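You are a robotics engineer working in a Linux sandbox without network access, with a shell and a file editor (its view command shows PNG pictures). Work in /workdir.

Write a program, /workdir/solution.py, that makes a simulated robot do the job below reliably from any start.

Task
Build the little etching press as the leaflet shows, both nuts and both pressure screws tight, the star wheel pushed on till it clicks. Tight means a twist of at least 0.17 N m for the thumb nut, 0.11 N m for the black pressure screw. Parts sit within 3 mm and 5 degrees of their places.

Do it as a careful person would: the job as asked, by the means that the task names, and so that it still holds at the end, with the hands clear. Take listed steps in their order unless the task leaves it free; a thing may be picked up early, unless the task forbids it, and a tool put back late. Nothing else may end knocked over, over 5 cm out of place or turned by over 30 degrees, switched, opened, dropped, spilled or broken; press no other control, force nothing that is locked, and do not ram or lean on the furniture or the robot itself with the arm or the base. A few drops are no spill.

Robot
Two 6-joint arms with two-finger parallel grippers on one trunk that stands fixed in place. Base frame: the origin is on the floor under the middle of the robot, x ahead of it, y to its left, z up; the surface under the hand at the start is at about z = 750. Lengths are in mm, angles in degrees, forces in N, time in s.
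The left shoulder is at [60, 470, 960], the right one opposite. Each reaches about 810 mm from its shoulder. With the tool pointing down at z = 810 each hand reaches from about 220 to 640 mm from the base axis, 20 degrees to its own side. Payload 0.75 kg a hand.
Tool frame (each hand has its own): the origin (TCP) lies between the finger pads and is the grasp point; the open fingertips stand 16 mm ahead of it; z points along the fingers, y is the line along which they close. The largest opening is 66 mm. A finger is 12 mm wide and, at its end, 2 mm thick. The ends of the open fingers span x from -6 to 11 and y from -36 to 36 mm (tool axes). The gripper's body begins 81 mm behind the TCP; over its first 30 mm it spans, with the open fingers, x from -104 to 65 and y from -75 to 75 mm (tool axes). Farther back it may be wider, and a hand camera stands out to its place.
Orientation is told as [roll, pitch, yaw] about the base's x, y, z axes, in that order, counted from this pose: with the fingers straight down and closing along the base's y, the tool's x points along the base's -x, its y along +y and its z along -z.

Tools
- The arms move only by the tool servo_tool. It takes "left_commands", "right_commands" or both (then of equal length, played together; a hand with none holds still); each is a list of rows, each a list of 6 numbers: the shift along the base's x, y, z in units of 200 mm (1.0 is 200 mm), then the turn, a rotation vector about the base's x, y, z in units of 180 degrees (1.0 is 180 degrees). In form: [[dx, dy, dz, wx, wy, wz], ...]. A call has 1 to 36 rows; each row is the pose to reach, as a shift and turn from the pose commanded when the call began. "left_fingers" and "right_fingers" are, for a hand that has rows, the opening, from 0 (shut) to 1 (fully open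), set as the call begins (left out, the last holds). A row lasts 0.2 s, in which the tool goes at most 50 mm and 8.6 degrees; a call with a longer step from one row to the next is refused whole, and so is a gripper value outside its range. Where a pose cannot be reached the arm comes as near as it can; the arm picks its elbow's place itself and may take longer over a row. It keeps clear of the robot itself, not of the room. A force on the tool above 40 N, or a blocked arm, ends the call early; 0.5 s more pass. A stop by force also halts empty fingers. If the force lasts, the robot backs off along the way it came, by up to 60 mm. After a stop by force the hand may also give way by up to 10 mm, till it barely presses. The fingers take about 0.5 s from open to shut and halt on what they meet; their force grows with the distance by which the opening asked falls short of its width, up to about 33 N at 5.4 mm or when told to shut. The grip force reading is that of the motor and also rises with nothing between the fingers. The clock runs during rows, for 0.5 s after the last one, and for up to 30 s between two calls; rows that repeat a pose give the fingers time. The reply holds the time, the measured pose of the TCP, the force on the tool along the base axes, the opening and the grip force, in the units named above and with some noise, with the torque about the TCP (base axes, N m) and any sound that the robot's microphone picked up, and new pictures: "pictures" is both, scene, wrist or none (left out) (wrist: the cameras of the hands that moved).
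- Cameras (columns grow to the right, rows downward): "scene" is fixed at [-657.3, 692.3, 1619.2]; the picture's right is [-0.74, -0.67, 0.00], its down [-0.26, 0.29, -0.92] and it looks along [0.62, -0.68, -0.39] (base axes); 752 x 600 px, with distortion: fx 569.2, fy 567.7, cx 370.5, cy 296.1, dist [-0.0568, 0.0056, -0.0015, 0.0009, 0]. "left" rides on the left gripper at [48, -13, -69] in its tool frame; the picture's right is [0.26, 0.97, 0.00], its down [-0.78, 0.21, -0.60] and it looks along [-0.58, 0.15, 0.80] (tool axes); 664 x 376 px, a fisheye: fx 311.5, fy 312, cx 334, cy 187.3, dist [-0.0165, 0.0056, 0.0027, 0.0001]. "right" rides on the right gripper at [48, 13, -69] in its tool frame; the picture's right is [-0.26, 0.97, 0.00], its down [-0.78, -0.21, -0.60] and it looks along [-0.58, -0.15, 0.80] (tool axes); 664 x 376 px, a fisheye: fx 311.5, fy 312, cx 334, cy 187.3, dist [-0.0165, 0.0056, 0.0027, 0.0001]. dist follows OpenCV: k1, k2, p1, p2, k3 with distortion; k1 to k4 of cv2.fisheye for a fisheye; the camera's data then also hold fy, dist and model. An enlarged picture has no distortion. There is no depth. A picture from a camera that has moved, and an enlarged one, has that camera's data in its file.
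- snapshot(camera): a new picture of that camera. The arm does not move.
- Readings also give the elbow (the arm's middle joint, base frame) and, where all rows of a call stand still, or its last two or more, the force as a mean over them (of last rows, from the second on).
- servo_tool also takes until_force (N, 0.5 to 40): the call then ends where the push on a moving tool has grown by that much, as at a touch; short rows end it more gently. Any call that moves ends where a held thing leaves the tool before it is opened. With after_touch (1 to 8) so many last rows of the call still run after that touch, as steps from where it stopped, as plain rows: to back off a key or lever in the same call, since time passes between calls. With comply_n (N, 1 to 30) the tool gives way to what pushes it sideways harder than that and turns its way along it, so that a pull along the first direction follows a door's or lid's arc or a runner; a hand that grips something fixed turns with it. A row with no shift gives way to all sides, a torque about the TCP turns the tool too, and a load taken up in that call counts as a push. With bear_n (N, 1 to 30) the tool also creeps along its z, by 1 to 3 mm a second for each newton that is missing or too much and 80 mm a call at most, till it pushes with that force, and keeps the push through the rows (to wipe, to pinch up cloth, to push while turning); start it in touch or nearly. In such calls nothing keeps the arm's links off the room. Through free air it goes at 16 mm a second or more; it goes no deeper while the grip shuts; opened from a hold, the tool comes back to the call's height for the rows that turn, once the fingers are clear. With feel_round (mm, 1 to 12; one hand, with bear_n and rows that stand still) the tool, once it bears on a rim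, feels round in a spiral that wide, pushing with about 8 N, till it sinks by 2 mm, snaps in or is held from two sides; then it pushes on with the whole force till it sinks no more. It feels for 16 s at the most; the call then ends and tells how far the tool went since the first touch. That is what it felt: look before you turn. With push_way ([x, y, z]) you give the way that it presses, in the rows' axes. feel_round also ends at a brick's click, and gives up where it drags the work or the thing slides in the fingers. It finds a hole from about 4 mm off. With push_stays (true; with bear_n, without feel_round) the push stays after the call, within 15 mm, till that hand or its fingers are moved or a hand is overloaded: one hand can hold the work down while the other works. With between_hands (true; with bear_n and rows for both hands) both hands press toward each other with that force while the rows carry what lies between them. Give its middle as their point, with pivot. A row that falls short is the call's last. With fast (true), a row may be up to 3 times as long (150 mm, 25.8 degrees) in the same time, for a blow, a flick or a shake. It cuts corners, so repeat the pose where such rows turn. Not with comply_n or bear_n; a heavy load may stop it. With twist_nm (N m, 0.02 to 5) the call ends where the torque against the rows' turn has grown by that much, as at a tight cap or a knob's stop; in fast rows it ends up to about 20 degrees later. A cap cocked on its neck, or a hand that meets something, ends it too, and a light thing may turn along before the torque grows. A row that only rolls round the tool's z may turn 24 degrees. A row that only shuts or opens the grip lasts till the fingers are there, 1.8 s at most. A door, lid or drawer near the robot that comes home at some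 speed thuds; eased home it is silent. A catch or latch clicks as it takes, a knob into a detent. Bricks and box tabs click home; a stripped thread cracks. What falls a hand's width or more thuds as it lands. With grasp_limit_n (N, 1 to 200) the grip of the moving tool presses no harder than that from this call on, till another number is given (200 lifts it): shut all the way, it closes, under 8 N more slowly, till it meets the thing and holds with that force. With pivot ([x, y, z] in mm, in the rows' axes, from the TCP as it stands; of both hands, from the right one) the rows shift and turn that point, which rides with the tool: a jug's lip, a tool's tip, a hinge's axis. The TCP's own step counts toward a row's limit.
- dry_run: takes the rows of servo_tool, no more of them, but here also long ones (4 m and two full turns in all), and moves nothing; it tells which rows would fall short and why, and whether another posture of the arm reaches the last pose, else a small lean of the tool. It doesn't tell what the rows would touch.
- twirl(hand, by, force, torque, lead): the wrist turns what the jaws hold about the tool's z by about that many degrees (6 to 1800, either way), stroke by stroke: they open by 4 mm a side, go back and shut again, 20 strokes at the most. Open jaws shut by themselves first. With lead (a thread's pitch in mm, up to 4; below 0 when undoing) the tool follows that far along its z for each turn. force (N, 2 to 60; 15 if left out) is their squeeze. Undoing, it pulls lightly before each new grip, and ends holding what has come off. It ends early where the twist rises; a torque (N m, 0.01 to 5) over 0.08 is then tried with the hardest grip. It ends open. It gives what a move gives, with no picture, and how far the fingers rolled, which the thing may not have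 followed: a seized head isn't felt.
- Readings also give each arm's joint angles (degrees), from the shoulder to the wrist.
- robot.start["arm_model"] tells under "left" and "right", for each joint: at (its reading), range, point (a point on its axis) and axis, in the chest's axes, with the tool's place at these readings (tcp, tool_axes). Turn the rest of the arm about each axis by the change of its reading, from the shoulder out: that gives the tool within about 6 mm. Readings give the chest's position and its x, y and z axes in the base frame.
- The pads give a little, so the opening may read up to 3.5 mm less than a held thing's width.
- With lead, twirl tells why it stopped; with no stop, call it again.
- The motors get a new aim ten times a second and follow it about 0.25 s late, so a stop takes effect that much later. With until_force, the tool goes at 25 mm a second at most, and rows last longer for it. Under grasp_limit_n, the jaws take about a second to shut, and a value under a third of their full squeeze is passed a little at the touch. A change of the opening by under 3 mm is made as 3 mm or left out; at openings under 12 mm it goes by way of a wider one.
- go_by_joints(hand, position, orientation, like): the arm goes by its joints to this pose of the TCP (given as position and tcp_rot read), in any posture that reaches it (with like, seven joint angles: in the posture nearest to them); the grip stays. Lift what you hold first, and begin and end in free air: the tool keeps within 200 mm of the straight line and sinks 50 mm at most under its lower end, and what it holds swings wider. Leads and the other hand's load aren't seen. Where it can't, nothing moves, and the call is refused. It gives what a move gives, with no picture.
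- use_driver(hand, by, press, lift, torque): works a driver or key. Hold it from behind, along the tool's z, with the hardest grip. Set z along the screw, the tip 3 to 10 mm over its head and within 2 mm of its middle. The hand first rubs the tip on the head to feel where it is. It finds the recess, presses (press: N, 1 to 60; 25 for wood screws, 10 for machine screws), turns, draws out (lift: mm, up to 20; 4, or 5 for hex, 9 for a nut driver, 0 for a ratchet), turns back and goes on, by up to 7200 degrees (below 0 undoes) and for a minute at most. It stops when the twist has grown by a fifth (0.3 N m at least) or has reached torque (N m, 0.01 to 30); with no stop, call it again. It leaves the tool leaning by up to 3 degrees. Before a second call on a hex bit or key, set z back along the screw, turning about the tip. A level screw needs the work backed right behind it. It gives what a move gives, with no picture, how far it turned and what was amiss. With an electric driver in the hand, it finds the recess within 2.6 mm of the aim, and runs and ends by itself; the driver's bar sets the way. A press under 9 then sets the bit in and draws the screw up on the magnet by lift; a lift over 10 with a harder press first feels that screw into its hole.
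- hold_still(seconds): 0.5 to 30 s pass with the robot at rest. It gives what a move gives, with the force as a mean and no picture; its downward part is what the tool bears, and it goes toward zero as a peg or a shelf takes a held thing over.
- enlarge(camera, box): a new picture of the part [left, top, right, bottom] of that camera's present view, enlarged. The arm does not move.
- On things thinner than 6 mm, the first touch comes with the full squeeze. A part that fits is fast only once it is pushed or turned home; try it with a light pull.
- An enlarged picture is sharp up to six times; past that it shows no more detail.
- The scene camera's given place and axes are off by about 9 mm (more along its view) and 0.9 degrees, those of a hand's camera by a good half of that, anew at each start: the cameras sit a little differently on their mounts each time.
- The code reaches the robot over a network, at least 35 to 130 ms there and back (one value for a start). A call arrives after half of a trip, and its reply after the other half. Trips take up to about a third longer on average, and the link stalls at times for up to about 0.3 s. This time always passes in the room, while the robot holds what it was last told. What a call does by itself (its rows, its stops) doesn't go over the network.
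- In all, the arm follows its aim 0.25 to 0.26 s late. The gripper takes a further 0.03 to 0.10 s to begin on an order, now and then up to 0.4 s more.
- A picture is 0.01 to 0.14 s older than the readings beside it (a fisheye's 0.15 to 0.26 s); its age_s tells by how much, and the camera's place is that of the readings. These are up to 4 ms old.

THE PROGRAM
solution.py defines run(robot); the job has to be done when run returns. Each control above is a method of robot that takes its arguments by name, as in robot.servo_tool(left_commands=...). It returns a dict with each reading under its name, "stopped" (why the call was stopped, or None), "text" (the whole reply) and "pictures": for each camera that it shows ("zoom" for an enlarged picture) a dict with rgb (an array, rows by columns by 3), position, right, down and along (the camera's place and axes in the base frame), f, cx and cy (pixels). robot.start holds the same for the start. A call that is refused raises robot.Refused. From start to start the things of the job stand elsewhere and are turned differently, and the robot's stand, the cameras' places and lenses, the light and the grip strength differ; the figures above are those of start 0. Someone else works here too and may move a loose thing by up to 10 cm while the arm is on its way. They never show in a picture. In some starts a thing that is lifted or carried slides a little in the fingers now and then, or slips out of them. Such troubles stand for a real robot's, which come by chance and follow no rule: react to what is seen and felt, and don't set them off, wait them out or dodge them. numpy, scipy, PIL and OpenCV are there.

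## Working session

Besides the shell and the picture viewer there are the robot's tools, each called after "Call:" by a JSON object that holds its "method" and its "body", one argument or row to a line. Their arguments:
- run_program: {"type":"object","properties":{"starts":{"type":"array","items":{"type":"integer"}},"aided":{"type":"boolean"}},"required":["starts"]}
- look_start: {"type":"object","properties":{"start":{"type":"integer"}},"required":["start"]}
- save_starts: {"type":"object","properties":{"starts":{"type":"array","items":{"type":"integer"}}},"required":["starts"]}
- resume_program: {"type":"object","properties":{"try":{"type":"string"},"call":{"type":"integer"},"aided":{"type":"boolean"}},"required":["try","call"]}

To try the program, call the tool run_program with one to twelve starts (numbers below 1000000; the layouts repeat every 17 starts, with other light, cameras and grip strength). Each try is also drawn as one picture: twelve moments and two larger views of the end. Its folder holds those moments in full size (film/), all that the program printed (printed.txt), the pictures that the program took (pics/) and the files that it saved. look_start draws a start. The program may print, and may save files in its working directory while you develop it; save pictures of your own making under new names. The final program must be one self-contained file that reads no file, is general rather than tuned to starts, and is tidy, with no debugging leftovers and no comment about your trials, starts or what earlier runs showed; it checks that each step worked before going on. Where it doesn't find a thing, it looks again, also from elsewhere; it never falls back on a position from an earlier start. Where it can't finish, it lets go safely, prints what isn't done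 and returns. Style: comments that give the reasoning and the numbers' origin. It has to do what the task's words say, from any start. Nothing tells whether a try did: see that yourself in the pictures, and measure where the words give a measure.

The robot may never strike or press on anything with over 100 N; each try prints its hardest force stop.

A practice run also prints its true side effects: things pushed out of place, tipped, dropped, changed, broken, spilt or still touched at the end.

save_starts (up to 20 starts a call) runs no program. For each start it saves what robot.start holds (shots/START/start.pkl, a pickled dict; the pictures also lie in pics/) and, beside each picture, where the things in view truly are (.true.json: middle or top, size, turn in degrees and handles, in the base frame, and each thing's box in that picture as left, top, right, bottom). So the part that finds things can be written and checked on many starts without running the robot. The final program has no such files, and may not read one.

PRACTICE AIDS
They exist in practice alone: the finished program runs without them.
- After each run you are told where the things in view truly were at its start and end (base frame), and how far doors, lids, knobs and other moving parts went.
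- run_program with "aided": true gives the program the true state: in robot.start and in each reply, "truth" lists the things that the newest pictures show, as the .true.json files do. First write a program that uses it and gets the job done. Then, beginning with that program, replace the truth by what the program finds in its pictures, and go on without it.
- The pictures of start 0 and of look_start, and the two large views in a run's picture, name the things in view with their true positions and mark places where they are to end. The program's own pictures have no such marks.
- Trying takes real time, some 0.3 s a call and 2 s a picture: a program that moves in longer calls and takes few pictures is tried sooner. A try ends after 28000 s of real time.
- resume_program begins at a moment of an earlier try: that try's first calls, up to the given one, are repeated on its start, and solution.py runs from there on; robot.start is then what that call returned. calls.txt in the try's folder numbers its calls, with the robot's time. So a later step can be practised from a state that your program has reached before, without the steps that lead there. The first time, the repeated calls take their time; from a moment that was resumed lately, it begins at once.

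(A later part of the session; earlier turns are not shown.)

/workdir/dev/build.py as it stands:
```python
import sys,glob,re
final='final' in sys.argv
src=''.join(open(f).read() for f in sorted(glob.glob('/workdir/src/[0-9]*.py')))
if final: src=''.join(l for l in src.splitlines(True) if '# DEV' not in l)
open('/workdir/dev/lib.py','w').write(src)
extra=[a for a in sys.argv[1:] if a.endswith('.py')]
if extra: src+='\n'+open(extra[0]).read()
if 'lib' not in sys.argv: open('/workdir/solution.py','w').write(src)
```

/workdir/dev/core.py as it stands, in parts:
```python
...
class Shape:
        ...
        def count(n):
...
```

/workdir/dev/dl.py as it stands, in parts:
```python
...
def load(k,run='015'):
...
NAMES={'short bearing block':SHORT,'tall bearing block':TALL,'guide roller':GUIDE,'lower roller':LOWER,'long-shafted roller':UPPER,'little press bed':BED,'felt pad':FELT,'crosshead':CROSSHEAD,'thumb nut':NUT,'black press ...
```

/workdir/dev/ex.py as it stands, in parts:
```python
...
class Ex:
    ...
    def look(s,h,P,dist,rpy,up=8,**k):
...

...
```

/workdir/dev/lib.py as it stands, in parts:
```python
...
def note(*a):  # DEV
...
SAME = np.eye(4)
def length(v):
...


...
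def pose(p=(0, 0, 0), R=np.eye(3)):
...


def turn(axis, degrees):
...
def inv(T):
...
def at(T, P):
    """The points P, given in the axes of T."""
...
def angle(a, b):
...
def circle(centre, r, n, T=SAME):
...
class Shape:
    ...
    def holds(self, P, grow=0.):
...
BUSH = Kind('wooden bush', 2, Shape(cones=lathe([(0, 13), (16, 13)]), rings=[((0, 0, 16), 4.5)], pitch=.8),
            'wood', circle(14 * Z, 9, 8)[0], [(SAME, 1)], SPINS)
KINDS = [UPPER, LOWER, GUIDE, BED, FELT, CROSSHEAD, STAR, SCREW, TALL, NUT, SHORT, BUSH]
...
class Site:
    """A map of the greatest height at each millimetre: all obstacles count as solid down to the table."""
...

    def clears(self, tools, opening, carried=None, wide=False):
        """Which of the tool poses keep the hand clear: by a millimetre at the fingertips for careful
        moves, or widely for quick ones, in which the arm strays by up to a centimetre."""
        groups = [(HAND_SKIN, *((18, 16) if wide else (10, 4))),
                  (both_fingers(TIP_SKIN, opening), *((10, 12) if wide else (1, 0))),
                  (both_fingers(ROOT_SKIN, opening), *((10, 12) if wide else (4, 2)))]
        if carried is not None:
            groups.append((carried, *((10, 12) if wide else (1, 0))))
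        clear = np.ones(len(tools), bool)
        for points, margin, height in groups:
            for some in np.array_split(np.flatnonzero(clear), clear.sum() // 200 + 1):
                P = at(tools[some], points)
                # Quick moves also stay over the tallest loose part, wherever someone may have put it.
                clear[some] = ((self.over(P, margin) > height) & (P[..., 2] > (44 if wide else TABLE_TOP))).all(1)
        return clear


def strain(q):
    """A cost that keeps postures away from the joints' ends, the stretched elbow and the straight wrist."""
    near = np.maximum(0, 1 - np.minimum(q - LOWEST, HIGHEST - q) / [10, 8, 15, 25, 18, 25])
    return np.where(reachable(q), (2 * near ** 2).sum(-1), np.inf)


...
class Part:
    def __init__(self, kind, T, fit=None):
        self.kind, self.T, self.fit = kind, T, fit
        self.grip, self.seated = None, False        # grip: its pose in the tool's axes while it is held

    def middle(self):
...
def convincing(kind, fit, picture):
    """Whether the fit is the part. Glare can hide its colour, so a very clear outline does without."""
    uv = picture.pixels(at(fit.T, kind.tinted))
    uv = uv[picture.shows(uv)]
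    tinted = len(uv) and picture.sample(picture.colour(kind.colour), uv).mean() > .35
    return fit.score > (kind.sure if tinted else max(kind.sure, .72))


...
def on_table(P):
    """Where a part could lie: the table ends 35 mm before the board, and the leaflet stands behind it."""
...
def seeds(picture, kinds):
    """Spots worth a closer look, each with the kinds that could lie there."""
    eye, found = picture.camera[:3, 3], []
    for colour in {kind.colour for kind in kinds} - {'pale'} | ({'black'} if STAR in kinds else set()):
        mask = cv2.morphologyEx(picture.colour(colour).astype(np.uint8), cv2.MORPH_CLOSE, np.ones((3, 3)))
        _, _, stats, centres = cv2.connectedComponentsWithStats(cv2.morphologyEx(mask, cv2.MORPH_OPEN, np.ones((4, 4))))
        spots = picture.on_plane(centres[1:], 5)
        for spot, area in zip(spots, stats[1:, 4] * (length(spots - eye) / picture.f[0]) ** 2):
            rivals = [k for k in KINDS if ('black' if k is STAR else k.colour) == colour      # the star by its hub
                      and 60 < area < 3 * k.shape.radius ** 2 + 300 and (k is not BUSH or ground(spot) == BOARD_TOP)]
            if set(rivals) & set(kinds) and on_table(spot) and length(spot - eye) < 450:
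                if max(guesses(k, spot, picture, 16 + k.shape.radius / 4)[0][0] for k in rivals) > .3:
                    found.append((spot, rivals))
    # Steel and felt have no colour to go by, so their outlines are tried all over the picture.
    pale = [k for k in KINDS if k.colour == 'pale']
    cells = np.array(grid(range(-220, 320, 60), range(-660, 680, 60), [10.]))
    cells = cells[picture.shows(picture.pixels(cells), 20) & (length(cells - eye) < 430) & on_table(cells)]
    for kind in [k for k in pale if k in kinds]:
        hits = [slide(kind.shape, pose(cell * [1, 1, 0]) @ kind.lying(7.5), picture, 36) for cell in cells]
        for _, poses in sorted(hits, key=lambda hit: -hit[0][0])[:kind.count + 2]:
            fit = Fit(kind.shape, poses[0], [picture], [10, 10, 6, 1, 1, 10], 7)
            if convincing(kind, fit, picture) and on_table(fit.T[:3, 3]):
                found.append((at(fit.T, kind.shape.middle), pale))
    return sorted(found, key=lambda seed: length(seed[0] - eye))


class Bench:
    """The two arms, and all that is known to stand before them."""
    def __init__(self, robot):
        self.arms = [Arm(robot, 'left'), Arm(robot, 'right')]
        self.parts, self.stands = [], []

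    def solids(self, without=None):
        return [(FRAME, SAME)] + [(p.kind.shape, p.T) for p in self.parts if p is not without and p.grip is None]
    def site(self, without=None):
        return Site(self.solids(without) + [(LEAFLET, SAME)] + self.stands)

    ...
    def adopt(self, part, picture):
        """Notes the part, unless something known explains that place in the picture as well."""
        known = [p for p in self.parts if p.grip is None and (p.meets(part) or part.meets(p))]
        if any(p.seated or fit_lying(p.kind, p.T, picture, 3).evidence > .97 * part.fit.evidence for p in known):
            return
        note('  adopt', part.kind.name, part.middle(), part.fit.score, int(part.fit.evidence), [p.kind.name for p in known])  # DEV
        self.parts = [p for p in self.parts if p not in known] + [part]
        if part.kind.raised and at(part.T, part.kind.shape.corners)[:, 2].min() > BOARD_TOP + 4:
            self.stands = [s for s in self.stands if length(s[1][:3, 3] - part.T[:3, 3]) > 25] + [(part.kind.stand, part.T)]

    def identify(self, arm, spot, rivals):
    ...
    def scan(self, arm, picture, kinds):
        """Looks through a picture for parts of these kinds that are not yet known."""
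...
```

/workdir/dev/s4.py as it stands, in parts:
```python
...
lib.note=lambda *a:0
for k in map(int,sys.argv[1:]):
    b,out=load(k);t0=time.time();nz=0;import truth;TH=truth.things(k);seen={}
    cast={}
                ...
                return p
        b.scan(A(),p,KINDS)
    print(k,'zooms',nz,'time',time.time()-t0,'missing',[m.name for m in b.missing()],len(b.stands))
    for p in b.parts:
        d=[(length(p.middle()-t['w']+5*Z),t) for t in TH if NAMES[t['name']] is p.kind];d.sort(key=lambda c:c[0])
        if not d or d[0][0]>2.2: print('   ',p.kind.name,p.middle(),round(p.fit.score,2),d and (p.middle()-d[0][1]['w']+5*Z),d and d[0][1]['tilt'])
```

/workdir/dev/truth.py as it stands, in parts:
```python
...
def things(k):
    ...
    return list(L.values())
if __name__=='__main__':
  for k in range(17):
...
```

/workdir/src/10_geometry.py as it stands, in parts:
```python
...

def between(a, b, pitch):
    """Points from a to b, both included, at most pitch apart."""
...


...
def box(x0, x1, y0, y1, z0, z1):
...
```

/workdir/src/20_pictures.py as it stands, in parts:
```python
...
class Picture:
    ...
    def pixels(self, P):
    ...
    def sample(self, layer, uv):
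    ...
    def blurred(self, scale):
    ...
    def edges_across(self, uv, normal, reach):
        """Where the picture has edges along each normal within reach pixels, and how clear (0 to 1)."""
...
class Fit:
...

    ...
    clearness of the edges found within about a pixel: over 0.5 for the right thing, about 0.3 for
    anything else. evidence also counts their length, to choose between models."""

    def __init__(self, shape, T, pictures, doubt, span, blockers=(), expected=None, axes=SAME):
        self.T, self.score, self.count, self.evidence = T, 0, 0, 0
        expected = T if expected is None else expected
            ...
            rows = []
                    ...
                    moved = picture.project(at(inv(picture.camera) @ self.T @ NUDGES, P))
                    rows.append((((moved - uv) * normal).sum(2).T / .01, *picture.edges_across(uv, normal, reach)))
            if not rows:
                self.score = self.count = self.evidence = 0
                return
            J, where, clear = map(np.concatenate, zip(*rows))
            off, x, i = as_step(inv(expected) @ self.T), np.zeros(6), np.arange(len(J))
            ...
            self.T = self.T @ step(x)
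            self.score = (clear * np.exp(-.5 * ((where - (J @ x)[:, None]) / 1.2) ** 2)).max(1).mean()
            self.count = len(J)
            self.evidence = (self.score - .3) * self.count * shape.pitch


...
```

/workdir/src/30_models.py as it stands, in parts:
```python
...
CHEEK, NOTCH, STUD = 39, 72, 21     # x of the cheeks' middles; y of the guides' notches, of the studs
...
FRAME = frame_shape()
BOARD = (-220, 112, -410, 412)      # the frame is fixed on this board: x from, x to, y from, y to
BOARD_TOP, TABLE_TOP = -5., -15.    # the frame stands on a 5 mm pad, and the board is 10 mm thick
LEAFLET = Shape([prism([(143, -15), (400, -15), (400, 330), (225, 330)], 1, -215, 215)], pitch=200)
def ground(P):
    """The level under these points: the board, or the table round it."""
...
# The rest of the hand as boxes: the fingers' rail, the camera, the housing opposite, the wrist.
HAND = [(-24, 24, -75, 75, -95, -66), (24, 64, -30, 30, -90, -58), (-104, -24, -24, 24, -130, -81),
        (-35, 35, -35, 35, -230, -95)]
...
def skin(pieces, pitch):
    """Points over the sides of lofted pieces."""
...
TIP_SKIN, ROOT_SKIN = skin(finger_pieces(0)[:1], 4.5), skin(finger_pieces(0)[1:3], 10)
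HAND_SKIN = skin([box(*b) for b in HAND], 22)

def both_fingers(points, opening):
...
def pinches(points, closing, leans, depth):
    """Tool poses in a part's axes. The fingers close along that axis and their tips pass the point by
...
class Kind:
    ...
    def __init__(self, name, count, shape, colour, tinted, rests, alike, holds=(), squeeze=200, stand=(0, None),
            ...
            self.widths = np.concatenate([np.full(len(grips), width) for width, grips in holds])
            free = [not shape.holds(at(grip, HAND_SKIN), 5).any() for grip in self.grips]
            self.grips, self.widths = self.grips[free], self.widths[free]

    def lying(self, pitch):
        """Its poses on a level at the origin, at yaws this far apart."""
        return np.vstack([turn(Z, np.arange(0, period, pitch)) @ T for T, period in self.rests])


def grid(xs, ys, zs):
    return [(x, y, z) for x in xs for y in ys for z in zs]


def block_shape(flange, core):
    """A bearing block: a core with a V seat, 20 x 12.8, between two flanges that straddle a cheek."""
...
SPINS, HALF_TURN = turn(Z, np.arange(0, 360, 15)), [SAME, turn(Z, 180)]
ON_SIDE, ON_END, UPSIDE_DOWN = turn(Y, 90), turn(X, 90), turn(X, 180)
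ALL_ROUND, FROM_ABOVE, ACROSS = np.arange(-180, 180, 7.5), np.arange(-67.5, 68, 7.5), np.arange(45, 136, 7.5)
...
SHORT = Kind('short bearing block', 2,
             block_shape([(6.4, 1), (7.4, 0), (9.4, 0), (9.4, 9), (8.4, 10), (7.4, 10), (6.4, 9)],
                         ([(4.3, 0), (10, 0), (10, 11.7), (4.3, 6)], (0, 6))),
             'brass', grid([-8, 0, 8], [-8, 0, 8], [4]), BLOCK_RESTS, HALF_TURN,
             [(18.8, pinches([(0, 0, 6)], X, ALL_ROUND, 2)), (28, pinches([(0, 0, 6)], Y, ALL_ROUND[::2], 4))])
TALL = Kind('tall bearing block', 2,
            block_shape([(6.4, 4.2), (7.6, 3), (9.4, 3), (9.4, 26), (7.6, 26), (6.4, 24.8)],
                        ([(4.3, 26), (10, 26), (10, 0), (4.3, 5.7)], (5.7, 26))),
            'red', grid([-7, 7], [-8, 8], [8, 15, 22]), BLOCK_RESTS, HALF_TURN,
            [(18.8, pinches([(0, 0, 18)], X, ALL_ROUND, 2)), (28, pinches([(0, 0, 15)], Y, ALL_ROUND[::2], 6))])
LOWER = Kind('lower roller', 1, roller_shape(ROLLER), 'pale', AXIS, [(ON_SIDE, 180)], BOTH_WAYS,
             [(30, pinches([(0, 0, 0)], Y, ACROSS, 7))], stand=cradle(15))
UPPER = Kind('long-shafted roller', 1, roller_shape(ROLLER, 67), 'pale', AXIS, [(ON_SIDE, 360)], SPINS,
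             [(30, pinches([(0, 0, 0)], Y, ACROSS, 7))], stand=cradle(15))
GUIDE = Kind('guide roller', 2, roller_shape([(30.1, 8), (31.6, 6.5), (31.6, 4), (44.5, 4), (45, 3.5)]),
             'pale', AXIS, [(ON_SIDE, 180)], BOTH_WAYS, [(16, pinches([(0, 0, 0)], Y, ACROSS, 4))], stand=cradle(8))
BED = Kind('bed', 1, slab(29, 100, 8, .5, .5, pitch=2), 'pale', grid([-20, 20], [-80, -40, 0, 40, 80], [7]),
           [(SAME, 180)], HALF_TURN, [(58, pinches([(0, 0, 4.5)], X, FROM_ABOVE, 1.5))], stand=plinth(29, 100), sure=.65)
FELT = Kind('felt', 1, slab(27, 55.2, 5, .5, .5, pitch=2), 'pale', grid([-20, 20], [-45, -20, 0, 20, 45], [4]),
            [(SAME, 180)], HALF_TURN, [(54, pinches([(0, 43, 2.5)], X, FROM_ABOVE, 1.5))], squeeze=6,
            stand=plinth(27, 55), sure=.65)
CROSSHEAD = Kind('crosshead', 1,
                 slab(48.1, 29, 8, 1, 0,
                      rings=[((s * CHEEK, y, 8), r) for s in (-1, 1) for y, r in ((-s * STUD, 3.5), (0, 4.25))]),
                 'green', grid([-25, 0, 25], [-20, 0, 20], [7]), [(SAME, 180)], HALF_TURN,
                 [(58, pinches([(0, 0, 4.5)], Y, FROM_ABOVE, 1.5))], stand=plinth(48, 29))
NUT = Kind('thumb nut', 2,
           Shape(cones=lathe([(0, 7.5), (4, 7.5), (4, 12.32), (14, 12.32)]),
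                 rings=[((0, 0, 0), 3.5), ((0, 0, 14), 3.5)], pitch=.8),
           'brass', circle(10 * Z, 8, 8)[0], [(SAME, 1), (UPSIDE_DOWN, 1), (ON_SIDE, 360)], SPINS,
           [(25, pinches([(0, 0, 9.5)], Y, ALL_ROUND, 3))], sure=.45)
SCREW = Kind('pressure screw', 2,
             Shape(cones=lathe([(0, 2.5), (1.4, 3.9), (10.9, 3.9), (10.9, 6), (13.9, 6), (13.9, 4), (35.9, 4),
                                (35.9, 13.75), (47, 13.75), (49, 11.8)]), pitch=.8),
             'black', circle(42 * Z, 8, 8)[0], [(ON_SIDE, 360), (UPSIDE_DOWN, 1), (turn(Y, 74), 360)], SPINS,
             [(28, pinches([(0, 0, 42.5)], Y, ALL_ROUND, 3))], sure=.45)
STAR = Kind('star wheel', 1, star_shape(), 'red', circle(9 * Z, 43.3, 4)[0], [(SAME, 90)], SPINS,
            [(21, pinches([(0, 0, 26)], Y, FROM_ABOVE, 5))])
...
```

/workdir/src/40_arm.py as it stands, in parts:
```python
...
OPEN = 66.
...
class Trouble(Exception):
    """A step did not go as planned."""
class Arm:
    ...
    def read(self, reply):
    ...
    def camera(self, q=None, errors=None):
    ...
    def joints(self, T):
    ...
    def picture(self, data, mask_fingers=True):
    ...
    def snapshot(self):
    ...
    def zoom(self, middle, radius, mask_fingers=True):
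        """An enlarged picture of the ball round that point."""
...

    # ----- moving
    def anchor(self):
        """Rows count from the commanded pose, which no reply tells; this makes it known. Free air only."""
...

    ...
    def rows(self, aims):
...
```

```bash
cd /workdir; python - <<'E'
def sub(f,a,b,n=1):
    s=open(f).read(); assert s.count(a)>=1,(f,a); open(f,'w').write(s.replace(a,b) if n==0 else s.replace(a,b,n))
f='src/20_pictures.py'
sub(f,"""                    rows.append((((moved - uv) * normal).sum(2).T / .01, *picture.edges_across(uv, normal, reach)))""",
"""                    out = normal * np.sign(((uv - uv.mean(0)) * normal).sum(1))[:, None]
                    rows.append((((moved - uv) * normal).sum(2).T / .01, out, *picture.edges_across(uv, normal, reach)))""")
sub(f,"J, where, clear = map","J, out, where, clear = map")
sub(f,"""            self.score = (clear * np.exp(-.5 * ((where - (J @ x)[:, None]) / 1.2) ** 2)).max(1).mean()
            self.count = len(J)
            self.evidence = (self.score - .3) * self.count * shape.pitch
""","""        scores = (clear * np.exp(-.5 * ((where - (J @ x)[:, None]) / 1.2) ** 2)).max(1)
        self.score, self.count = scores.mean(), len(J)
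        self.evidence = (self.score - .3) * self.count * shape.pitch
        sides = circle(0, 1, 12)[0][:, :2] @ out.T > .87
        self.weakest = min((scores[side].mean() for side in sides if side.mean() > .06), default=0)
""")
sub(f,"""                self.score = self.count = self.evidence = 0
                return""","""                return""")
sub(f,"self.T, self.score, self.count, self.evidence = T, 0, 0, 0","self.T, self.score, self.count, self.evidence, self.weakest = T, 0, 0, 0, 0")
sub(f,"anything else. evidence also counts their length, to choose between models.","anything else. evidence also counts their length, to choose between models; weakest is the score\n    of the side that shows least.")
f='dev/s4.py'
sub(f,"""        b.scan(A(),p,KINDS)
""","""        b.scan(A(),p,KINDS)
""")
sub(f,"    b,out=load(k);t0","    b,out=load(k);ad=b.adopt;b.adopt=lambda part,pic:(log(part,pic),ad(part,pic));t0")
sub(f,"for k in map(","""R=[]
def log(part,pic):
    d=min([length(part.middle()-t['w']) for t in TH if NAMES[t['name']] is part.kind]+[99])
    if part.kind is BUSH: return
    v=pic.blurred(1).max(2);br=np.percentile(v,80)
    ins=np.median(pic.sample(v,pic.pixels(at(part.T,part.kind.tinted))))/br
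    R.append((part.kind.name,d<9,part.fit.score,part.fit.weakest,ins,pic.bend is None))
for k in map(""")
s=open(f).read()
s=s.replace("t['w']+5*Z","t['w']").replace("['w']+5*Z","['w']").replace("d[0][0]>2.2","d[0][0]>3").replace("if not d or","if d and")+"pickle.dump(R,open('/tmp/R%s.pkl'%sys.argv[1],'wb'))\n"
open(f,'w').write(s)
E
cd dev; python build.py lib; (python s4.py 2 4 5 > /tmp/b.txt & python s4.py 9 13 16 >/tmp/c.txt; wait); python - <<'E'
import pickle,numpy as np
np.set_printoptions(precision=2,suppress=True,linewidth=220)
R=pickle.load(open('/tmp/R2.pkl','rb'))+pickle.load(open('/tmp/R9.pkl','rb'))
for n in sorted({r[0] for r in R}):
    for ok in(True,False):
        A=np.array([r[2:] for r in R if r[0]==n and r[1]==ok],float)
        if len(A):
            print(n,ok,len(A))
            if len(A)<26 and n in('bed','felt','pressure screw') or not ok and len(A)<5: print(A[np.argsort(A[:,0])].T)
            else: print(np.percentile(A[:,:3],[0,10,50,90,100],axis=0).T.ravel())
E
```

```text
bed True 6
[[0.76 0.87 0.87 0.9  0.96 0.96]
 [0.09 0.82 0.03 0.75 0.95 0.96]
 [1.01 1.08 1.2  1.06 1.42 1.25]
 [0.   0.   0.   0.   0.   0.  ]]
bed False 9
[[0.67 0.67 0.68 0.69 0.69 0.69 0.76 0.76 0.77]
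 [0.66 0.14 0.06 0.12 0.16 0.12 0.04 0.04 0.05]
 [0.86 0.92 0.82 0.78 0.86 0.9  0.75 0.83 0.9 ]
 [0.   0.   0.   0.   0.   0.   0.   0.   0.  ]]
crosshead True 6
[0.77 0.79 0.82 0.87 0.91 0.67 0.68 0.7  0.81 0.86 0.58 0.62 0.7  0.76 0.79]
felt True 6
[[0.8  0.82 0.84 0.88 0.89 0.9 ]
 [0.74 0.52 0.82 0.86 0.82 0.84]
 [1.28 1.37 1.32 1.28 1.48 1.32]
 [1.   1.   1.   1.   1.   1.  ]]
felt False 10
[[0.66 0.66 0.66 0.66 0.67 0.67 0.69 0.7  0.7  0.74]
 [0.01 0.21 0.05 0.13 0.01 0.13 0.08 0.07 0.07 0.02]
 [0.36 0.28 1.28 0.72 0.9  0.74 0.72 1.26 0.73 0.89]
 [0.   0.   0.   0.   0.   0.   0.   0.   0.   0.  ]]
guide roller True 12
[0.71 0.73 0.78 0.82 0.84 0.49 0.53 0.59 0.68 0.76 0.99 1.   1.26 1.34 1.39]
guide roller False 5
[0.5  0.5  0.5  0.54 0.55 0.23 0.23 0.27 0.37 0.4  0.24 0.41 0.76 1.28 1.42]
long-shafted roller True 6
[0.69 0.71 0.74 0.78 0.79 0.32 0.43 0.62 0.69 0.71 0.69 0.82 1.23 1.68 1.87]
long-shafted roller False 7
[0.63 0.64 0.68 0.73 0.75 0.42 0.45 0.5  0.59 0.68 0.64 0.65 0.78 0.97 1.  ]
lower roller True 7
[0.7  0.71 0.76 0.8  0.82 0.51 0.53 0.61 0.72 0.74 0.64 0.65 0.78 0.97 1.  ]
lower roller False 8
[0.53 0.53 0.72 0.75 0.76 0.16 0.2  0.54 0.7  0.71 0.61 0.61 0.96 1.61 1.87]
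pressure screw True 19
[[0.49 0.54 0.55 0.57 0.63 0.63 0.63 0.63 0.63 0.65 0.69 0.72 0.73 0.74 0.74 0.75 0.76 0.77 0.78]
 [0.14 0.39 0.42 0.4  0.44 0.42 0.49 0.56 0.55 0.47 0.59 0.61 0.66 0.7  0.69 0.61 0.46 0.7  0.6 ]
 [0.31 0.38 0.43 0.39 0.22 0.33 0.29 0.35 0.32 0.22 0.2  0.26 0.39 0.31 0.36 0.34 0.31 0.24 0.43]
 [1.   1.   1.   1.   1.   1.   1.   1.   1.   1.   0.   1.   1.   1.   1.   1.   1.   0.   0.  ]]
pressure screw False 38
[0.45 0.46 0.52 0.57 0.61 0.03 0.12 0.28 0.38 0.48 0.17 0.27 0.37 0.54 0.76]
short bearing block True 12
[0.61 0.74 0.85 0.9  0.9  0.45 0.47 0.77 0.83 0.87 0.53 0.6  0.82 1.13 1.23]
short bearing block False 2
[[0.5  0.62]
 [0.26 0.45]
 [0.6  0.54]
 [0.   0.  ]]
star wheel True 6
[0.66 0.67 0.71 0.77 0.81 0.37 0.38 0.49 0.62 0.68 1.01 1.1  1.31 1.41 1.41]
tall bearing block True 12
[0.66 0.69 0.81 0.88 0.96 0.5  0.58 0.68 0.85 0.91 0.76 0.79 1.1  1.22 1.26]
thumb nut True 12
[0.49 0.67 0.72 0.87 0.88 0.28 0.55 0.66 0.81 0.82 0.63 0.68 0.95 1.09 1.18]
thumb nut False 8
[0.45 0.45 0.48 0.56 0.62 0.02 0.02 0.17 0.32 0.33 0.62 0.68 0.84 1.01 1.23]
```

```bash
cd /workdir; python - <<'E'
def sub(f,a,b,n=1):
    s=open(f).read(); assert s.count(a)>=1,(f,a); open(f,'w').write(s.replace(a,b) if n==0 else s.replace(a,b,n))
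f='src/60_search.py'
sub(f,"""mean() > .35
    return fit.score > (kind.sure if tinted else max(kind.sure, .72))""","""mean() > .5
    return fit.score > (kind.sure if tinted else max(kind.sure, .72)) and fit.weakest > .28""")
sub(f,"""        if part.kind.raised and at(part.T, part.kind.shape.corners)[:, 2].min() > BOARD_TOP + 4:
            self.stands = [s for s in self.stands if length(s[1][:3, 3] - part.T[:3, 3]) > 25] + [(part.kind.stand, part.T)]
""","")
sub(f,"""        return Site(self.solids(without) + [(LEAFLET, SAME)] + self.stands)""",
"""        stands = [(p.kind.stand, p.T) for p in self.parts if p.kind.raised and p.untouched]
        return Site(self.solids(without) + [(LEAFLET, SAME)] + self.stands + stands)""")
sub(f,"        self.grip, self.seated = None, False        # grip: its pose in the tool's axes while it is held\n",
"        self.grip = self.width = None       # while it is held: its pose in the tool's axes, its width there\n        self.untouched, self.seated = True, False\n")
sub(f,"        self.parts, self.stands = [], []\n","        self.parts, self.stands = [], []\n        self.failures = []      # (arm, tool pose) of tries that went wrong, so that the next try differs\n")
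sub(f,"""            if convincing(kind, fit, picture) and on_table(fit.T[:3, 3]):""","""            if fit.score > kind.sure and on_table(at(fit.T, .8 * kind.shape.corners)).all():""")
f='src/30_models.py'
sub(f,"""'black', circle(42 * Z, 8, 8)[0], [(ON_SIDE, 360), (UPSIDE_DOWN, 1), (turn(Y, 74), 360)], SPINS,
             [(28, pinches([(0, 0, 42.5)], Y, ALL_ROUND, 3))], sure=.45)""","""'black', [*circle(42 * Z, 8, 4)[0], *grid([0], [0], [6, 12, 20, 28])],
             [(ON_SIDE, 360), (UPSIDE_DOWN, 1), (turn(Y, 74), 360)], SPINS,
             [(27.5, pinches([(0, 0, 42.5)], Y, ALL_ROUND, 3))], sure=.52)""")
f='src/50_site.py'
s=open(f).read()
a=s.index("    def clears(");b=s.index("def strain")
s=s[:a]+'''    def room(self, tools, opening, carried=None, wide=False, least=0):
        """By how much each tool pose could sink before the hand comes too near to something: within a
        millimetre at the fingertips for careful moves; quick ones stray by up to a centimetre. Below
        `least` the answer is not worked out fully."""
        tips, roots = both_fingers(TIP_SKIN, opening), both_fingers(ROOT_SKIN, opening)
        groups = [(HAND_SKIN, 10, 4), (tips, 1, 0), (roots, 4, 2)] + [(carried, 1, 0)] * (carried is not None)
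        room = np.full(len(tools), np.inf)
        for some in (slice(0, None, 13), slice(None)):
            for points, margin, height in groups:
                left = np.flatnonzero(room > least)
                for i in np.array_split(left, len(left) // 300 + 1):
                    P = at(tools[i], points[some])
                    over = self.over(P, margin + 9 * wide) - height - 12 * wide
                    if wide:        # also over the tallest loose part, wherever someone may have put it
                        over = np.minimum(over, P[..., 2] - 44)
                    room[i] = np.minimum(room[i], over.min(1))
        return room

    def clears(self, tools, opening, carried=None, wide=False):
        return self.room(tools, opening, carried, wide) > 0


'''+s[b:]
open(f,'w').write(s)
f='src/40_arm.py'
sub(f,'''    # ----- moving
''','''    def look(self, shape, T):
        """The sharpest picture that holds all of the shape."""
        middle = at(T, shape.middle)
        if shape.radius + 8 > .5 * length(middle - self.camera()[:3, 3]):
            return self.snapshot()
        return self.zoom(middle, shape.radius + 14)

    # ----- moving
''')
E
cat > src/70_plan.py <<'E'


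# ---------------------------------------------------------------------------------------------
# Choosing arm and grip. Where no single grip serves both to take a part and to seat it, the part
# is put down on the way, turned over or nearer to the other arm, and taken anew.
# ---------------------------------------------------------------------------------------------
BACK = 30.      # the open hand comes and goes along its own axis from this far
SPARE = 10.     # and opens this much wider than the part
LEG = 5.        # the cost of one more putting down and taking up, in the units of strain()


class Place:
    """Where a part lies or is to go. It comes and goes along `way`, and is free of everything `entry`
    mm out. Where the hand cannot follow it all the way, it may slide the last `slide` mm by itself."""

    def __init__(self, T, entry=12., slide=0., way=Z, final=False):
        self.T, self.entry, self.slide, self.way, self.final = T, entry, slide, way, final
        self.out = (entry + 14) * way


def rate(bench, arm, site, kind, place, grips, widths):
    """For each grip (a tool pose in the part's axes): the cost of using it at the place, and the
    tool's pose then. place.T may be a stack of poses."""
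    tools = place.T[..., None, None, :, :] @ kind.alike @ grips[:, None]
    lean, tilt = angle(tools[..., :3, 2], -Z), abs(angle(tools[..., :3, 1], Z) - 90)
    cost = np.where((lean < 88) & (tilt < 58), (lean / 60) ** 2 + (tilt / (45 if place.final else 25)) ** 2, np.inf)
    ok = np.isfinite(cost)
    q = np.zeros(cost.shape + (6,))
    q[ok] = arm.joints(tools[ok])
    cost[ok] += strain(q[ok])
    for before, after in ((pose(place.out), SAME), (pose(place.out / 2), SAME), (SAME, pose(-BACK * Z))):
        ok = np.isfinite(cost)
        other = arm.joints(before @ tools[ok] @ after)
        cost[ok] += np.where(abs(other - q[ok]).max(-1) < 70, .3 * strain(other), np.inf)
    for width in np.unique(widths):
        for back in (0, 10, 20, BACK):
            ok = np.isfinite(cost) & (widths == width)[:, None]
            room = site.room(tools[ok] @ pose(-back * Z), min(width + SPARE, OPEN), least=-place.slide)
            cost[ok] += np.where(room > -place.slide, np.maximum(-room, 0) / 8 + (room < 1.5) * .3, np.inf)
            tools[ok, 2, 3] += np.maximum(-room, 0)
    for culprit, T in bench.failures:
        if culprit is arm:
            near = length(tools[..., :3, 3] - T[:3, 3]) / 40 + length(tools[..., :3, :3] - T[:3, :3]).sum(-1)
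            cost += 2.5 * np.exp(-near ** 2)
    best = cost.argmin(-1)[..., None]
    return np.take_along_axis(cost, best, -1)[..., 0], np.take_along_axis(tools, best[..., None, None], -3)[..., 0, :, :]


def free_poses(site, kind):
    """Poses in which the part could be put down on the board, at its roomiest spots."""
    gap = cv2.distanceTransform((site.heights == BOARD_TOP).astype(np.uint8), cv2.DIST_L2, 3)
    spots = np.array(grid(range(BOARD[0], BOARD[1], 8), range(BOARD[2], BOARD[3], 8), [BOARD_TOP]))
    room = np.minimum(gap[tuple((spots[:, :2] - site.CORNER).astype(int).T)], 60) - length(spots) / 100
    poses = []
    while room.max() > 22 and len(poses) < 16:
        spot = spots[room.argmax()]
        poses.append(pose(spot) @ kind.lying(30, steady=True))
        room[length(spots - spot) < 75] = 0
    poses = np.vstack(poses)
    P = at(poses, kind.shape.P[::4]) * [1, 1, 0]
    return poses[((site.over(P, 8) == -BOARD_TOP) & (ground(P) == BOARD_TOP)).all(1)]


class Plan:
    """The cheapest way for a part to one of the seats, with at most two stops."""

    def __init__(self, bench, part, seats, shelves=()):
        self.bench, self.part, self.site = bench, part, bench.site(part)
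        self.seats, self.shelves, self.stops = seats, shelves, None
        self.finish = np.min([self.table(seat) for seat in seats], 0)

    def table(self, place):
        """The costs at a place by arm and grip."""
        kind = self.part.kind
        return np.stack([rate(self.bench, arm, self.site, kind, place, kind.grips, kind.widths)[0] + kind.risks
                         for arm in self.bench.arms], -2)

    def add_stops(self):
        """Works out what the rest of the way costs from each stop, and by each arm and grip."""
        kind = self.part.kind
        poses = free_poses(self.site, kind)
        self.stops = [*poses, *self.shelves]
        tables = [self.table(Place(some)) for some in np.array_split(poses, len(poses) // 40 + 1)]
        tables = np.vstack(tables + [self.table(Place(T))[None] for T in self.shelves])
        rolls = np.array([kind.round and abs(T[2, 2]) < .5 for T in poses] + [False] * len(self.shelves))
        self.onward = self.finish
        for _ in range(2):
            self.rest = LEG + (tables + self.onward).min((1, 2)) + rolls * (5 if kind.raised else 1.5)
            self.onward = np.minimum(self.finish, (tables + self.rest[:, None, None]).min(0))

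    def taking(self):
        """The arm to take the part with, the tool's pose in the part's axes and the width there."""
        kind, here = self.part.kind, self.table(Place(self.part.T))
        costs = here + self.finish
        if costs.min() > here.min() + self.finish.min() + LEG or not np.isfinite(costs.min()):
            self.add_stops()
            costs = here + self.onward
        note('plan', kind.name, self.part.middle(), 'take', here.min(1), 'finish', self.finish.min(1), 'direct', (here + self.finish).min(1), 'best', costs.min(1))  # DEV
        if not np.isfinite(costs.min()):
            raise Trouble(f'no grip gets the {kind.name} to its seat')
        i, j = np.unravel_index(costs.argmin(), costs.shape)
        tools = rate(self.bench, self.bench.arms[i], self.site, kind, Place(self.part.T), kind.grips[[j]], kind.widths[[j]])[1]
        return self.bench.arms[i], inv(self.part.T) @ tools[0], kind.widths[j]

    def rate_held(self, arm, place):
        part = self.part
        cost, tools = rate(self.bench, arm, self.site, part.kind, place, inv(part.grip)[None], np.array([part.width]))
        return cost[..., 0], tools[..., 0, :, :]

    def putting(self, arm):
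        """Where to put the part, as it really sits in the hand, and the tool's pose there."""
        options = [(*self.rate_held(arm, seat), seat) for seat in self.seats]
        if self.stops is None and min(o[0] for o in options) > self.finish.min() + 2 * LEG:
            self.add_stops()
        if self.stops is not None:
            costs, tools = self.rate_held(arm, Place(np.array(self.stops)))
            best = np.argmin(costs + np.minimum(self.rest, 99))
            options.append((costs[best] + min(self.rest[best], 99), tools[best], Place(self.stops[best])))
        cost, tool, place = min(options, key=lambda option: option[0])
        note('put', [round(float(o[0]), 1) for o in options], place.final, place.T[:3, 3], 'lean', angle(tool[:3, 2], -Z))  # DEV
        if not np.isfinite(cost):
            raise Trouble(f'there is no place for the {self.part.kind.name} as it is held')
        return place, tool
E
python - <<'E'
def sub(f,a,b,n=1):
    s=open(f).read(); assert s.count(a)>=1,(f,a); open(f,'w').write(s.replace(a,b) if n==0 else s.replace(a,b,n))
f='/workdir/src/30_models.py'
sub(f,'''            free = [not shape.holds(at(grip, HAND_SKIN), 5).any() for grip in self.grips]
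            self.grips, self.widths = self.grips[free], self.widths[free]

    def lying(self, pitch):
        """Its poses on a level at the origin, at yaws this far apart."""
        return np.vstack([turn(Z, np.arange(0, period, pitch)) @ T for T, period in self.rests])
''','''            free = [not shape.holds(at(grip, HAND_SKIN), 5).any() for grip in self.grips]
            self.grips, self.widths = self.grips[free], self.widths[free]
            self.risks = 1. * (self.widths != holds[0][0])      # the first way is the surest

    def lying(self, pitch, steady=False):
        """Its poses on a level at the origin, at yaws this far apart; steady ones rest squarely."""
        return np.vstack([turn(Z, np.arange(0, period, pitch)) @ T for T, period in self.rests
                          if not steady or abs(T[2, :3]).max() > .999])
''')
E
cat > src/90_job.py <<'E'


# ---------------------------------------------------------------------------------------------
# The job, in the leaflet's order. Heights follow from the models: the slots' floor is at 12 and
# their mouth at 105, the V of a block holds a bearing 16 over its foot, and so on upward.
# ---------------------------------------------------------------------------------------------
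def seat(x, y, z, entry, R=SAME, **more):
    return Place(pose((x, y, z)) @ R, entry, final=True, **more)


BED_STOPS = [seat(0, y, 43, 83) for y in (-58, -46, 46, 58)]
STEPS = [(SHORT, [seat(CHEEK, 0, 12, 93, slide=30)]), (SHORT, [seat(-CHEEK, 0, 12, 93, slide=30)]),
         (LOWER, [seat(0, 0, 28, 87, ON_SIDE, slide=20)]),
         (GUIDE, [seat(0, -NOTCH, 35, 13, ON_SIDE, slide=2)]), (GUIDE, [seat(0, NOTCH, 35, 13, ON_SIDE, slide=2)]),
         (BED, BED_STOPS), (FELT, [seat(0, 0, 51, 75)]), (UPPER, [seat(0, 0, 71, 44, ON_SIDE, slide=6)]),
         (TALL, [seat(CHEEK, 0, 75.3, 30, slide=6)]), (TALL, [seat(-CHEEK, 0, 75.3, 30, slide=6)]),
         (CROSSHEAD, [seat(0, 0, 105, 21, slide=2)]),
         (NUT, [seat(CHEEK, -STUD, 113, 13)]), (NUT, [seat(-CHEEK, STUD, 113, 13)]),
         (SCREW, [seat(CHEEK, 0, 101.3, 24)]), (SCREW, [seat(-CHEEK, 0, 101.3, 24)]),
         (STAR, [seat(-48, 0, 71, 20, turn(Y, -90), way=-X)])]
E
cd dev; python build.py lib; cat > q1.py <<'E'
# offline planner check on true layouts
from dl import *
import lib,truth
lib.note=lambda *a:0
start=pickle.load(open('/workdir/shots/0/start.pkl','rb'))
class R: pass
R.start=start
def bench(k):
    b=Bench(R)
    for a in b.arms: a.told_foot=pose(-np.array([*truth.FR[k%17],765.]))@a.shoulder
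    for t in truth.things(k):
        K=NAMES[t['name']];R0=K.rests[0][0];yaw=t['yaw']
        if K in(LOWER,UPPER,GUIDE,BED,FELT,CROSSHEAD,STAR): yaw=0
        elif K in(SHORT,TALL):
            yaw+=90
            if t['tilt']>60: R0=K.rests[2][0]
        elif K is NUT and t['tilt']>60: R0=K.rests[2][0]
        elif K is SCREW: yaw+=90
        T=turn(Z,yaw)@R0;T=pose(t['w']-at(T,K.shape.middle))@T
        b.parts.append(Part(K,T))
    return b
if __name__=='__main__':
  for k in map(int,sys.argv[1:]):
    b=bench(k);out=[];t0=time.time()
    for K,seats in STEPS:
        c=[p for p in b.parts if p.kind is K and not p.seated]
        if not c: out.append(K.name[:5]+' none');continue
        p=min(c,key=lambda p:length(p.middle()-seats[0].T[:3,3]));s=K.name[:5]+':'
        for leg in range(5):
            try:
                pl=Plan(b,p,seats,[STEPS[4][1][0].T] if seats is STEPS[3][1] else [])
                arm,g,w=pl.taking();l0=angle((p.T@g)[:3,2],-Z);p.grip=inv(g);p.width=w;p.untouched=False
                place,tool=pl.putting(arm)
            except Trouble as e: s+=' FAIL '+str(e)[:8];p.grip=None;p.T=seats[0].T;break
            p.T=tool@p.grip;p.grip=None;d=p.T[2,3]-place.T[2,3]
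            s+=' %s%d>%d'%(arm.name[0],l0,angle(tool[:3,2],-Z))+('^%d'%d if d>.5 else '')
            if place.final: p.T=place.T if K is not BED else pose((0,0,43));break
        p.seated=True;out.append(s)
    print(k,truth.FR[k%17],'%.0fs'%(time.time()-t0),' | '.join(out),flush=True)
E
(python q1.py 0 1 2 3 4 5 6 7 > /tmp/b.txt 2>&1 & python q1.py 8 9 10 11 12 13 14 15 16 >/tmp/c.txt 2>&1; wait; cat /tmp/b.txt /tmp/c.txt)
```

```text
0 (555, -100) 10s short: l14>14 r45>45^24 | short: l45>45 r37>52^10 | lower: FAIL no grip  | guide: l7>7 r14>21 | guide: l22>36 | bed: l29>29 r29>29 | felt: r14>14 | long-: r7>16 | tall : r0>0 r37>37 | tall : r7>7 | cross: r14>14 | thumb: r22>22 | thumb: r14>14 | press: r44>45 | press: r45>45 | star : r44>45
1 (555, 50) 7s short: FAIL no grip  | short: l14>14^16 | lower: FAIL no grip  | guide: l39>37 r22>26 | guide: l0>14 | bed: l22>22 | felt: l22>22 | long-: r14>46^5 | tall : l22>22 l52>52 | tall : r45>45 | cross: r0>0 l29>29 | thumb: l37>37 | thumb: l14>14 | press: r37>52 | press: r45>45 | star : r45>46
2 (455, 100) 3s short: l45>45^18 | short: l14>14^16 | lower: FAIL no grip  | guide: l29>33 | guide: l0>14 | bed: l7>7 | felt: l14>14 | long-: r14>33^2 | tall : l0>0 | tall : r29>29 | cross: r0>0 l0>0 | thumb: l7>7 | thumb: r37>37 | press: r46>45 | press: r37>52 | star : r45>46
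3 (455, -100) 10s short: l0>0 r14>14^16 | short: l0>0 r14>14^16 | lower: FAIL no grip  | guide: r49>36 | guide: l0>30 | bed: l29>29 | felt: r14>14 | long-: r0>0 | tall : r7>7 | tall : r7>7 | cross: r0>0 | thumb: r0>0 | thumb: r0>0 | press: r22>22 r45>45 | press: r44>45 | star : r45>45
4 (505, -150) 5s short: r14>14^16 | short: l0>0 r14>14^16 | lower: FAIL no grip  | guide: r46>21 | guide: l29>41 | bed: l14>14 r7>7 | felt: r14>14 | long-: r0>0 | tall : r45>45 | tall : r0>0 | cross: r0>0 | thumb: r0>0 | thumb: r0>0 | press: r45>45 | press: r37>52 | star : r44>45
5 (555, 0) 11s short: FAIL no grip  | short: l45>45^18 | lower: FAIL no grip  | guide: l0>0 r37>39 | guide: l7>30 | bed: l29>29 | felt: l37>37 | long-: r14>33^2 | tall : FAIL no grip  | tall : r29>59 r29>29 | cross: r45>45 | thumb: r37>37 | thumb: r29>29 | press: r14>14 l45>44 | press: r16>82 | star : r45>45
6 (455, -100) 2s short: r14>14^16 | short: l45>45^24 | lower: FAIL no grip  | guide: r49>36 | guide: l0>30 | bed: l29>29 | felt: r14>14 | long-: r0>0 | tall : r0>0 | tall : r7>7 | cross: r0>0 | thumb: r0>0 | thumb: r0>0 | press: r33>74 | press: r22>67 | star : r45>45
7 (455, 0) 8s short: l22>22 r22>22^19 | short: l14>14^16 | lower: FAIL no grip  | guide: l0>0 r22>26 | guide: l0>14 | bed: l7>7 | felt: l14>14 | long-: r0>14 | tall : r22>22 | tall : r7>7 | cross: r22>22 | thumb: r14>14 | thumb: r14>14 | press: r22>67 | press: r30>82 | star : r44>45
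8 (455, 100) 8s short: l0>0 l44>44^18 | short: l14>14^16 | lower: FAIL no grip  | guide: l29>33 | guide: l0>14 | bed: l7>7 | felt: l14>14 | long-: r14>33^2 | tall : r14>14 l0>0 | tall : r29>29 | cross: r0>0 l14>14 | thumb: l7>7 | thumb: l0>0 | press: r45>45 | press: r45>45 | star : r45>46
9 (505, 150) 9s short: l0>0 l45>45^18 | short: l14>14^16 | lower: FAIL no grip  | guide: l29>33 | guide: l0>14 | bed: l7>7 | felt: l14>14 | long-: l21>21^4 | tall : l7>7 | tall : l0>0 | cross: r0>0 l7>7 | thumb: l7>7 | thumb: r39>52 | press: l30>82 | press: r45>45 l44>44 | star : r45>60
10 (505, 150) 6s short: l0>0 l45>45^18 | short: l14>14^16 | lower: FAIL no grip  | guide: l29>33 | guide: l0>14 | bed: l7>7 | felt: l14>14 | long-: l21>21^4 | tall : l7>7 | tall : r29>59 l22>22 | cross: r0>0 l14>14 | thumb: l37>37 | thumb: r52>52 | press: l29>59 | press: r30>82 | star : r45>59
11 (455, 150) 3s short: l14>14^16 | short: l14>14^16 | lower: FAIL no grip  | guide: l7>16 | guide: l0>14 | bed: l7>7 | felt: l14>14 | long-: l15>0 | tall : l0>0 | tall : l0>0 | cross: r7>7 l0>0 | thumb: r45>45 | thumb: r44>44 | press: r29>59 | press: r29>59 | star : r45>52
12 (455, 100) 4s short: l29>60 l37>52^7 | short: l14>14^16 | lower: FAIL no grip  | guide: l29>33 | guide: l0>14 | bed: l7>7 | felt: l14>14 | long-: r14>33^2 | tall : l0>0 | tall : r29>29 | cross: r0>0 l0>0 | thumb: r37>37 | thumb: r37>37 | press: r45>45 | press: r45>45 | star : r45>46
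13 (455, 100) 6s short: l14>14 l45>45^18 | short: l14>14^16 | lower: FAIL no grip  | guide: l29>33 | guide: l0>14 | bed: l7>7 | felt: l14>14 | long-: r14>33^2 | tall : r52>52 | tall : r29>59 l7>7 | cross: r0>0 l0>0 | thumb: r37>37 | thumb: r37>37 | press: r37>52 | press: r29>59 | star : r45>46
14 (455, 50) 4s short: l0>0 l45>45^18 | short: l14>14^16 | lower: FAIL no grip  | guide: l46>46 | guide: l0>14 | bed: l7>7 | felt: l14>14 | long-: r0>29^1 | tall : l22>22 | tall : r22>22 | cross: r37>37 | thumb: r29>29 | thumb: r22>22 | press: r14>75 | press: r37>52 | star : r45>45
15 (455, 100) 5s short: l45>45^18 | short: l14>14^16 | lower: FAIL no grip  | guide: l29>33 | guide: l0>14 | bed: l7>7 | felt: l14>14 | long-: r14>33^2 | tall : l7>7 | tall : r29>29 | cross: r0>0 l0>0 | thumb: l29>29 | thumb: r37>37 | press: r22>22 l45>44 | press: r37>52 | star : r44>46
16 (555, 0) 6s short: FAIL no grip  | short: l45>45^18 | lower: FAIL no grip  | guide: l0>0 r37>39 | guide: l7>30 | bed: l29>29 | felt: l37>37 | long-: r14>33^2 | tall : FAIL no grip  | tall : r29>29 | cross: r45>45 | thumb: r37>37 | thumb: r29>29 | press: r44>45 | press: r37>52 | star : r45>45
```

```bash
cd /workdir; python - <<'E'
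def sub(f,a,b,n=1):
    s=open(f).read(); assert s.count(a)>=1,(f,a); open(f,'w').write(s.replace(a,b) if n==0 else s.replace(a,b,n))
f='/workdir/src/30_models.py'
sub(f,"HAND = [(-24, 24, -75, 75, -95, -66), (24, 64, -30, 30, -90, -58)","HAND = [(-22, 22, -75, 75, -95, -67), (24, 64, -30, 30, -90, -58)")
sub(f,"HAND_SKIN = skin([box(*b) for b in HAND], 22)","""HAND_SKIN = np.vstack([skin([box(*b) for b in HAND[:3]], 13), skin([box(*HAND[3])], 24)]
                      + [grid(np.arange(x0 + 11, x1, 13), np.arange(y0 + 11, y1, 13), [z]) for x0, x1, y0, y1, _, z in HAND[:3]])""")
s=open(f).read()
g='''def grid(xs, ys, zs):
    return [(x, y, z) for x in xs for y in ys for z in zs]


'''
s=s.replace(g,'');open(f,'w').write(s)
sub('/workdir/src/10_geometry.py',"def between(",g+"def between(")
sub('/workdir/src/50_site.py',"(HAND_SKIN, 10, 4)","(HAND_SKIN, 6, 3)")
sub('/workdir/src/50_site.py',"margin + 9 * wide","margin + 10 * wide")
E
cd dev; python build.py lib; python - <<'E'
from dl import *
print(len(HAND_SKIN),len(TIP_SKIN),len(ROOT_SKIN))
site=Site([(FRAME,SAME)])
T=pose((0,0,28))@ON_SIDE
print('lower: rows spin, cols lean along axis',ACROSS)
for sp in range(0,61,10):
    for cam in (0,1):
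        g=pinches([(0,0,0)],Y,ACROSS,7)[cam::2]
        if cam==0: print(sp,site.room(T@turn(Z,sp)@g,40,least=-200).round())
T=pose((39,0,12));L=np.arange(0,91,7.5);print('short',L)
for cam in(0,1): print(site.room(T@pinches([(0,0,6)],X,L,2)[cam::2],29,least=-200).round())
E
```

```text
457 162 124
lower: rows spin, cols lean along axis [ 45.   52.5  60.   67.5  75.   82.5  90.   97.5 105.  112.5 120.  127.5 135. ]
0 [-258. -248. -253. -253. -271. -293. -319. -270. -291. -230. -246. -200. -207.]
10 [-246. -235. -201. -209. -214. -215. -254. -221. -201. -292. -206. -200. -197.]
20 [-236. -214. -219. -254. -272. -228. -274. -271. -226. -274. -202. -205. -197.]
30 [-206. -204. -208. -223. -206. -217. -239. -236. -216. -222. -206. -207. -208.]
40 [-203. -202. -207. -202. -203. -205. -176. -218. -205. -204. -218. -205. -185.]
50 [-192. -200. -203. -203. -201. -202. -150. -223. -209. -220. -223. -210. -197.]
60 [-187. -187. -187. -187. -185. -186. -145. -202. -204. -203. -204. -202. -203.]
short [ 0.   7.5 15.  22.5 30.  37.5 45.  52.5 60.  67.5 75.  82.5 90. ]
[ -30.  -32.  -33.  -31.  -38.  -41.  -37.  -31.  -25.  -42.  -58.  -73. -117.]
[-39. -33. -33. -31. -34. -31. -15. -24. -40. -54. -66. -77. -86.]
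```

```bash
cd /workdir/dev; python - <<'E'
from dl import *
site=Site([(FRAME,SAME)])
T=pose((0,0,28))@ON_SIDE
print('lower: rows spin, cols lean along axis',ACROSS)
for sp in range(180,251,10):
    for cam in (0,):
        g=pinches([(0,0,0)],Y,ACROSS,7)[cam::2]
        print(sp,site.room(T@turn(Z,sp)@g,40,least=-200).round())
for z in(-20,20):
  print('off-centre',z)
  for sp in range(180,251,10):
        g=pinches([(0,0,z)],Y,ACROSS,7)[0::2]
        print(sp,site.room(T@turn(Z,sp)@g,40,least=-200).round())
E
```

```text
lower: rows spin, cols lean along axis [ 45.   52.5  60.   67.5  75.   82.5  90.   97.5 105.  112.5 120.  127.5 135. ]
180 [-86. -81. -76. -67. -57. -39. -34. -53. -64. -75. -79. -87. -92.]
190 [-90. -86. -60. -56. -47. -43. -36. -50. -61. -71. -76. -83. -88.]
200 [-94. -69. -65. -62. -47. -45. -40. -45. -60. -67. -72. -80. -85.]
210 [-99. -75. -71. -52. -47. -44. -40. -36. -47. -62. -77. -84. -88.]
220 [-104.  -80.  -41.  -55.  -44.  -41.  -37.  -31.  -30.  -55.  -82.  -89.  -93.]
230 [-109.  -85.  -82.  -53.  -53.  -38.  -27.  -34.  -41.  -39.  -92. -100. -103.]
240 [-114.  -98.  -88.  -62.  -56.  -33.  -31.  -38.  -43.  -45. -104. -106. -111.]
250 [-133. -116. -101.  -65.  -62.  -52.  -41.  -57.  -63.  -93. -110. -114. -116.]
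off-centre -20
180 [-81. -68. -59. -56. -59. -69. -75. -85. -87. -92. -94. -96. -98.]
190 [-72. -72. -63. -60. -55. -65. -72. -81. -84. -88. -90. -93. -95.]
200 [-77. -72. -64. -61. -56. -66. -72. -77. -82. -84. -86. -89. -91.]
210 [-76. -76. -68. -65. -52. -71. -77. -84. -87. -88. -90. -91. -93.]
220 [-80. -80. -65. -63. -57. -76. -82. -89. -92. -93. -94. -95. -96.]
230 [ -86.  -75.  -70.  -57.  -52.  -81.  -89.  -94.  -96.  -97.  -98.  -99. -100.]
240 [ -98.  -79.  -64.  -52.  -42.  -89.  -97.  -98.  -99. -100. -101. -103. -105.]
250 [-117.  -94.  -66.  -64.  -46. -101. -102. -103. -103. -108. -108. -109. -110.]
off-centre 20
180 [-95. -92. -90. -88. -83. -74. -71. -54. -28. -40. -62. -77. -85.]
190 [-98. -96. -94. -91. -80. -77. -56. -53. -30. -40. -58. -73. -81.]
200 [-103. -100.  -98.  -93.  -78.  -73.  -61.  -58.  -30.  -31.  -53.  -70.  -77.]
210 [-108. -105. -102.  -86.  -85.  -78.  -41.  -38.  -28.  -27.  -47.  -72.  -80.]
220 [-113. -111. -108. -104.  -90.  -85.  -38.  -43.  -26.  -28.  -39.  -57.  -85.]
230 [-120. -118. -114. -108.  -94.  -92.  -53.  -51.  -24.  -30.  -38.  -51.  -97.]
240 [-124. -122. -121. -117.  -98.  -97.  -61.  -56.  -26.  -50.  -53.  -90. -111.]
250 [-127. -127. -126. -124. -116. -102.  -68.  -47.  -39.  -65.  -67. -102. -118.]
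```

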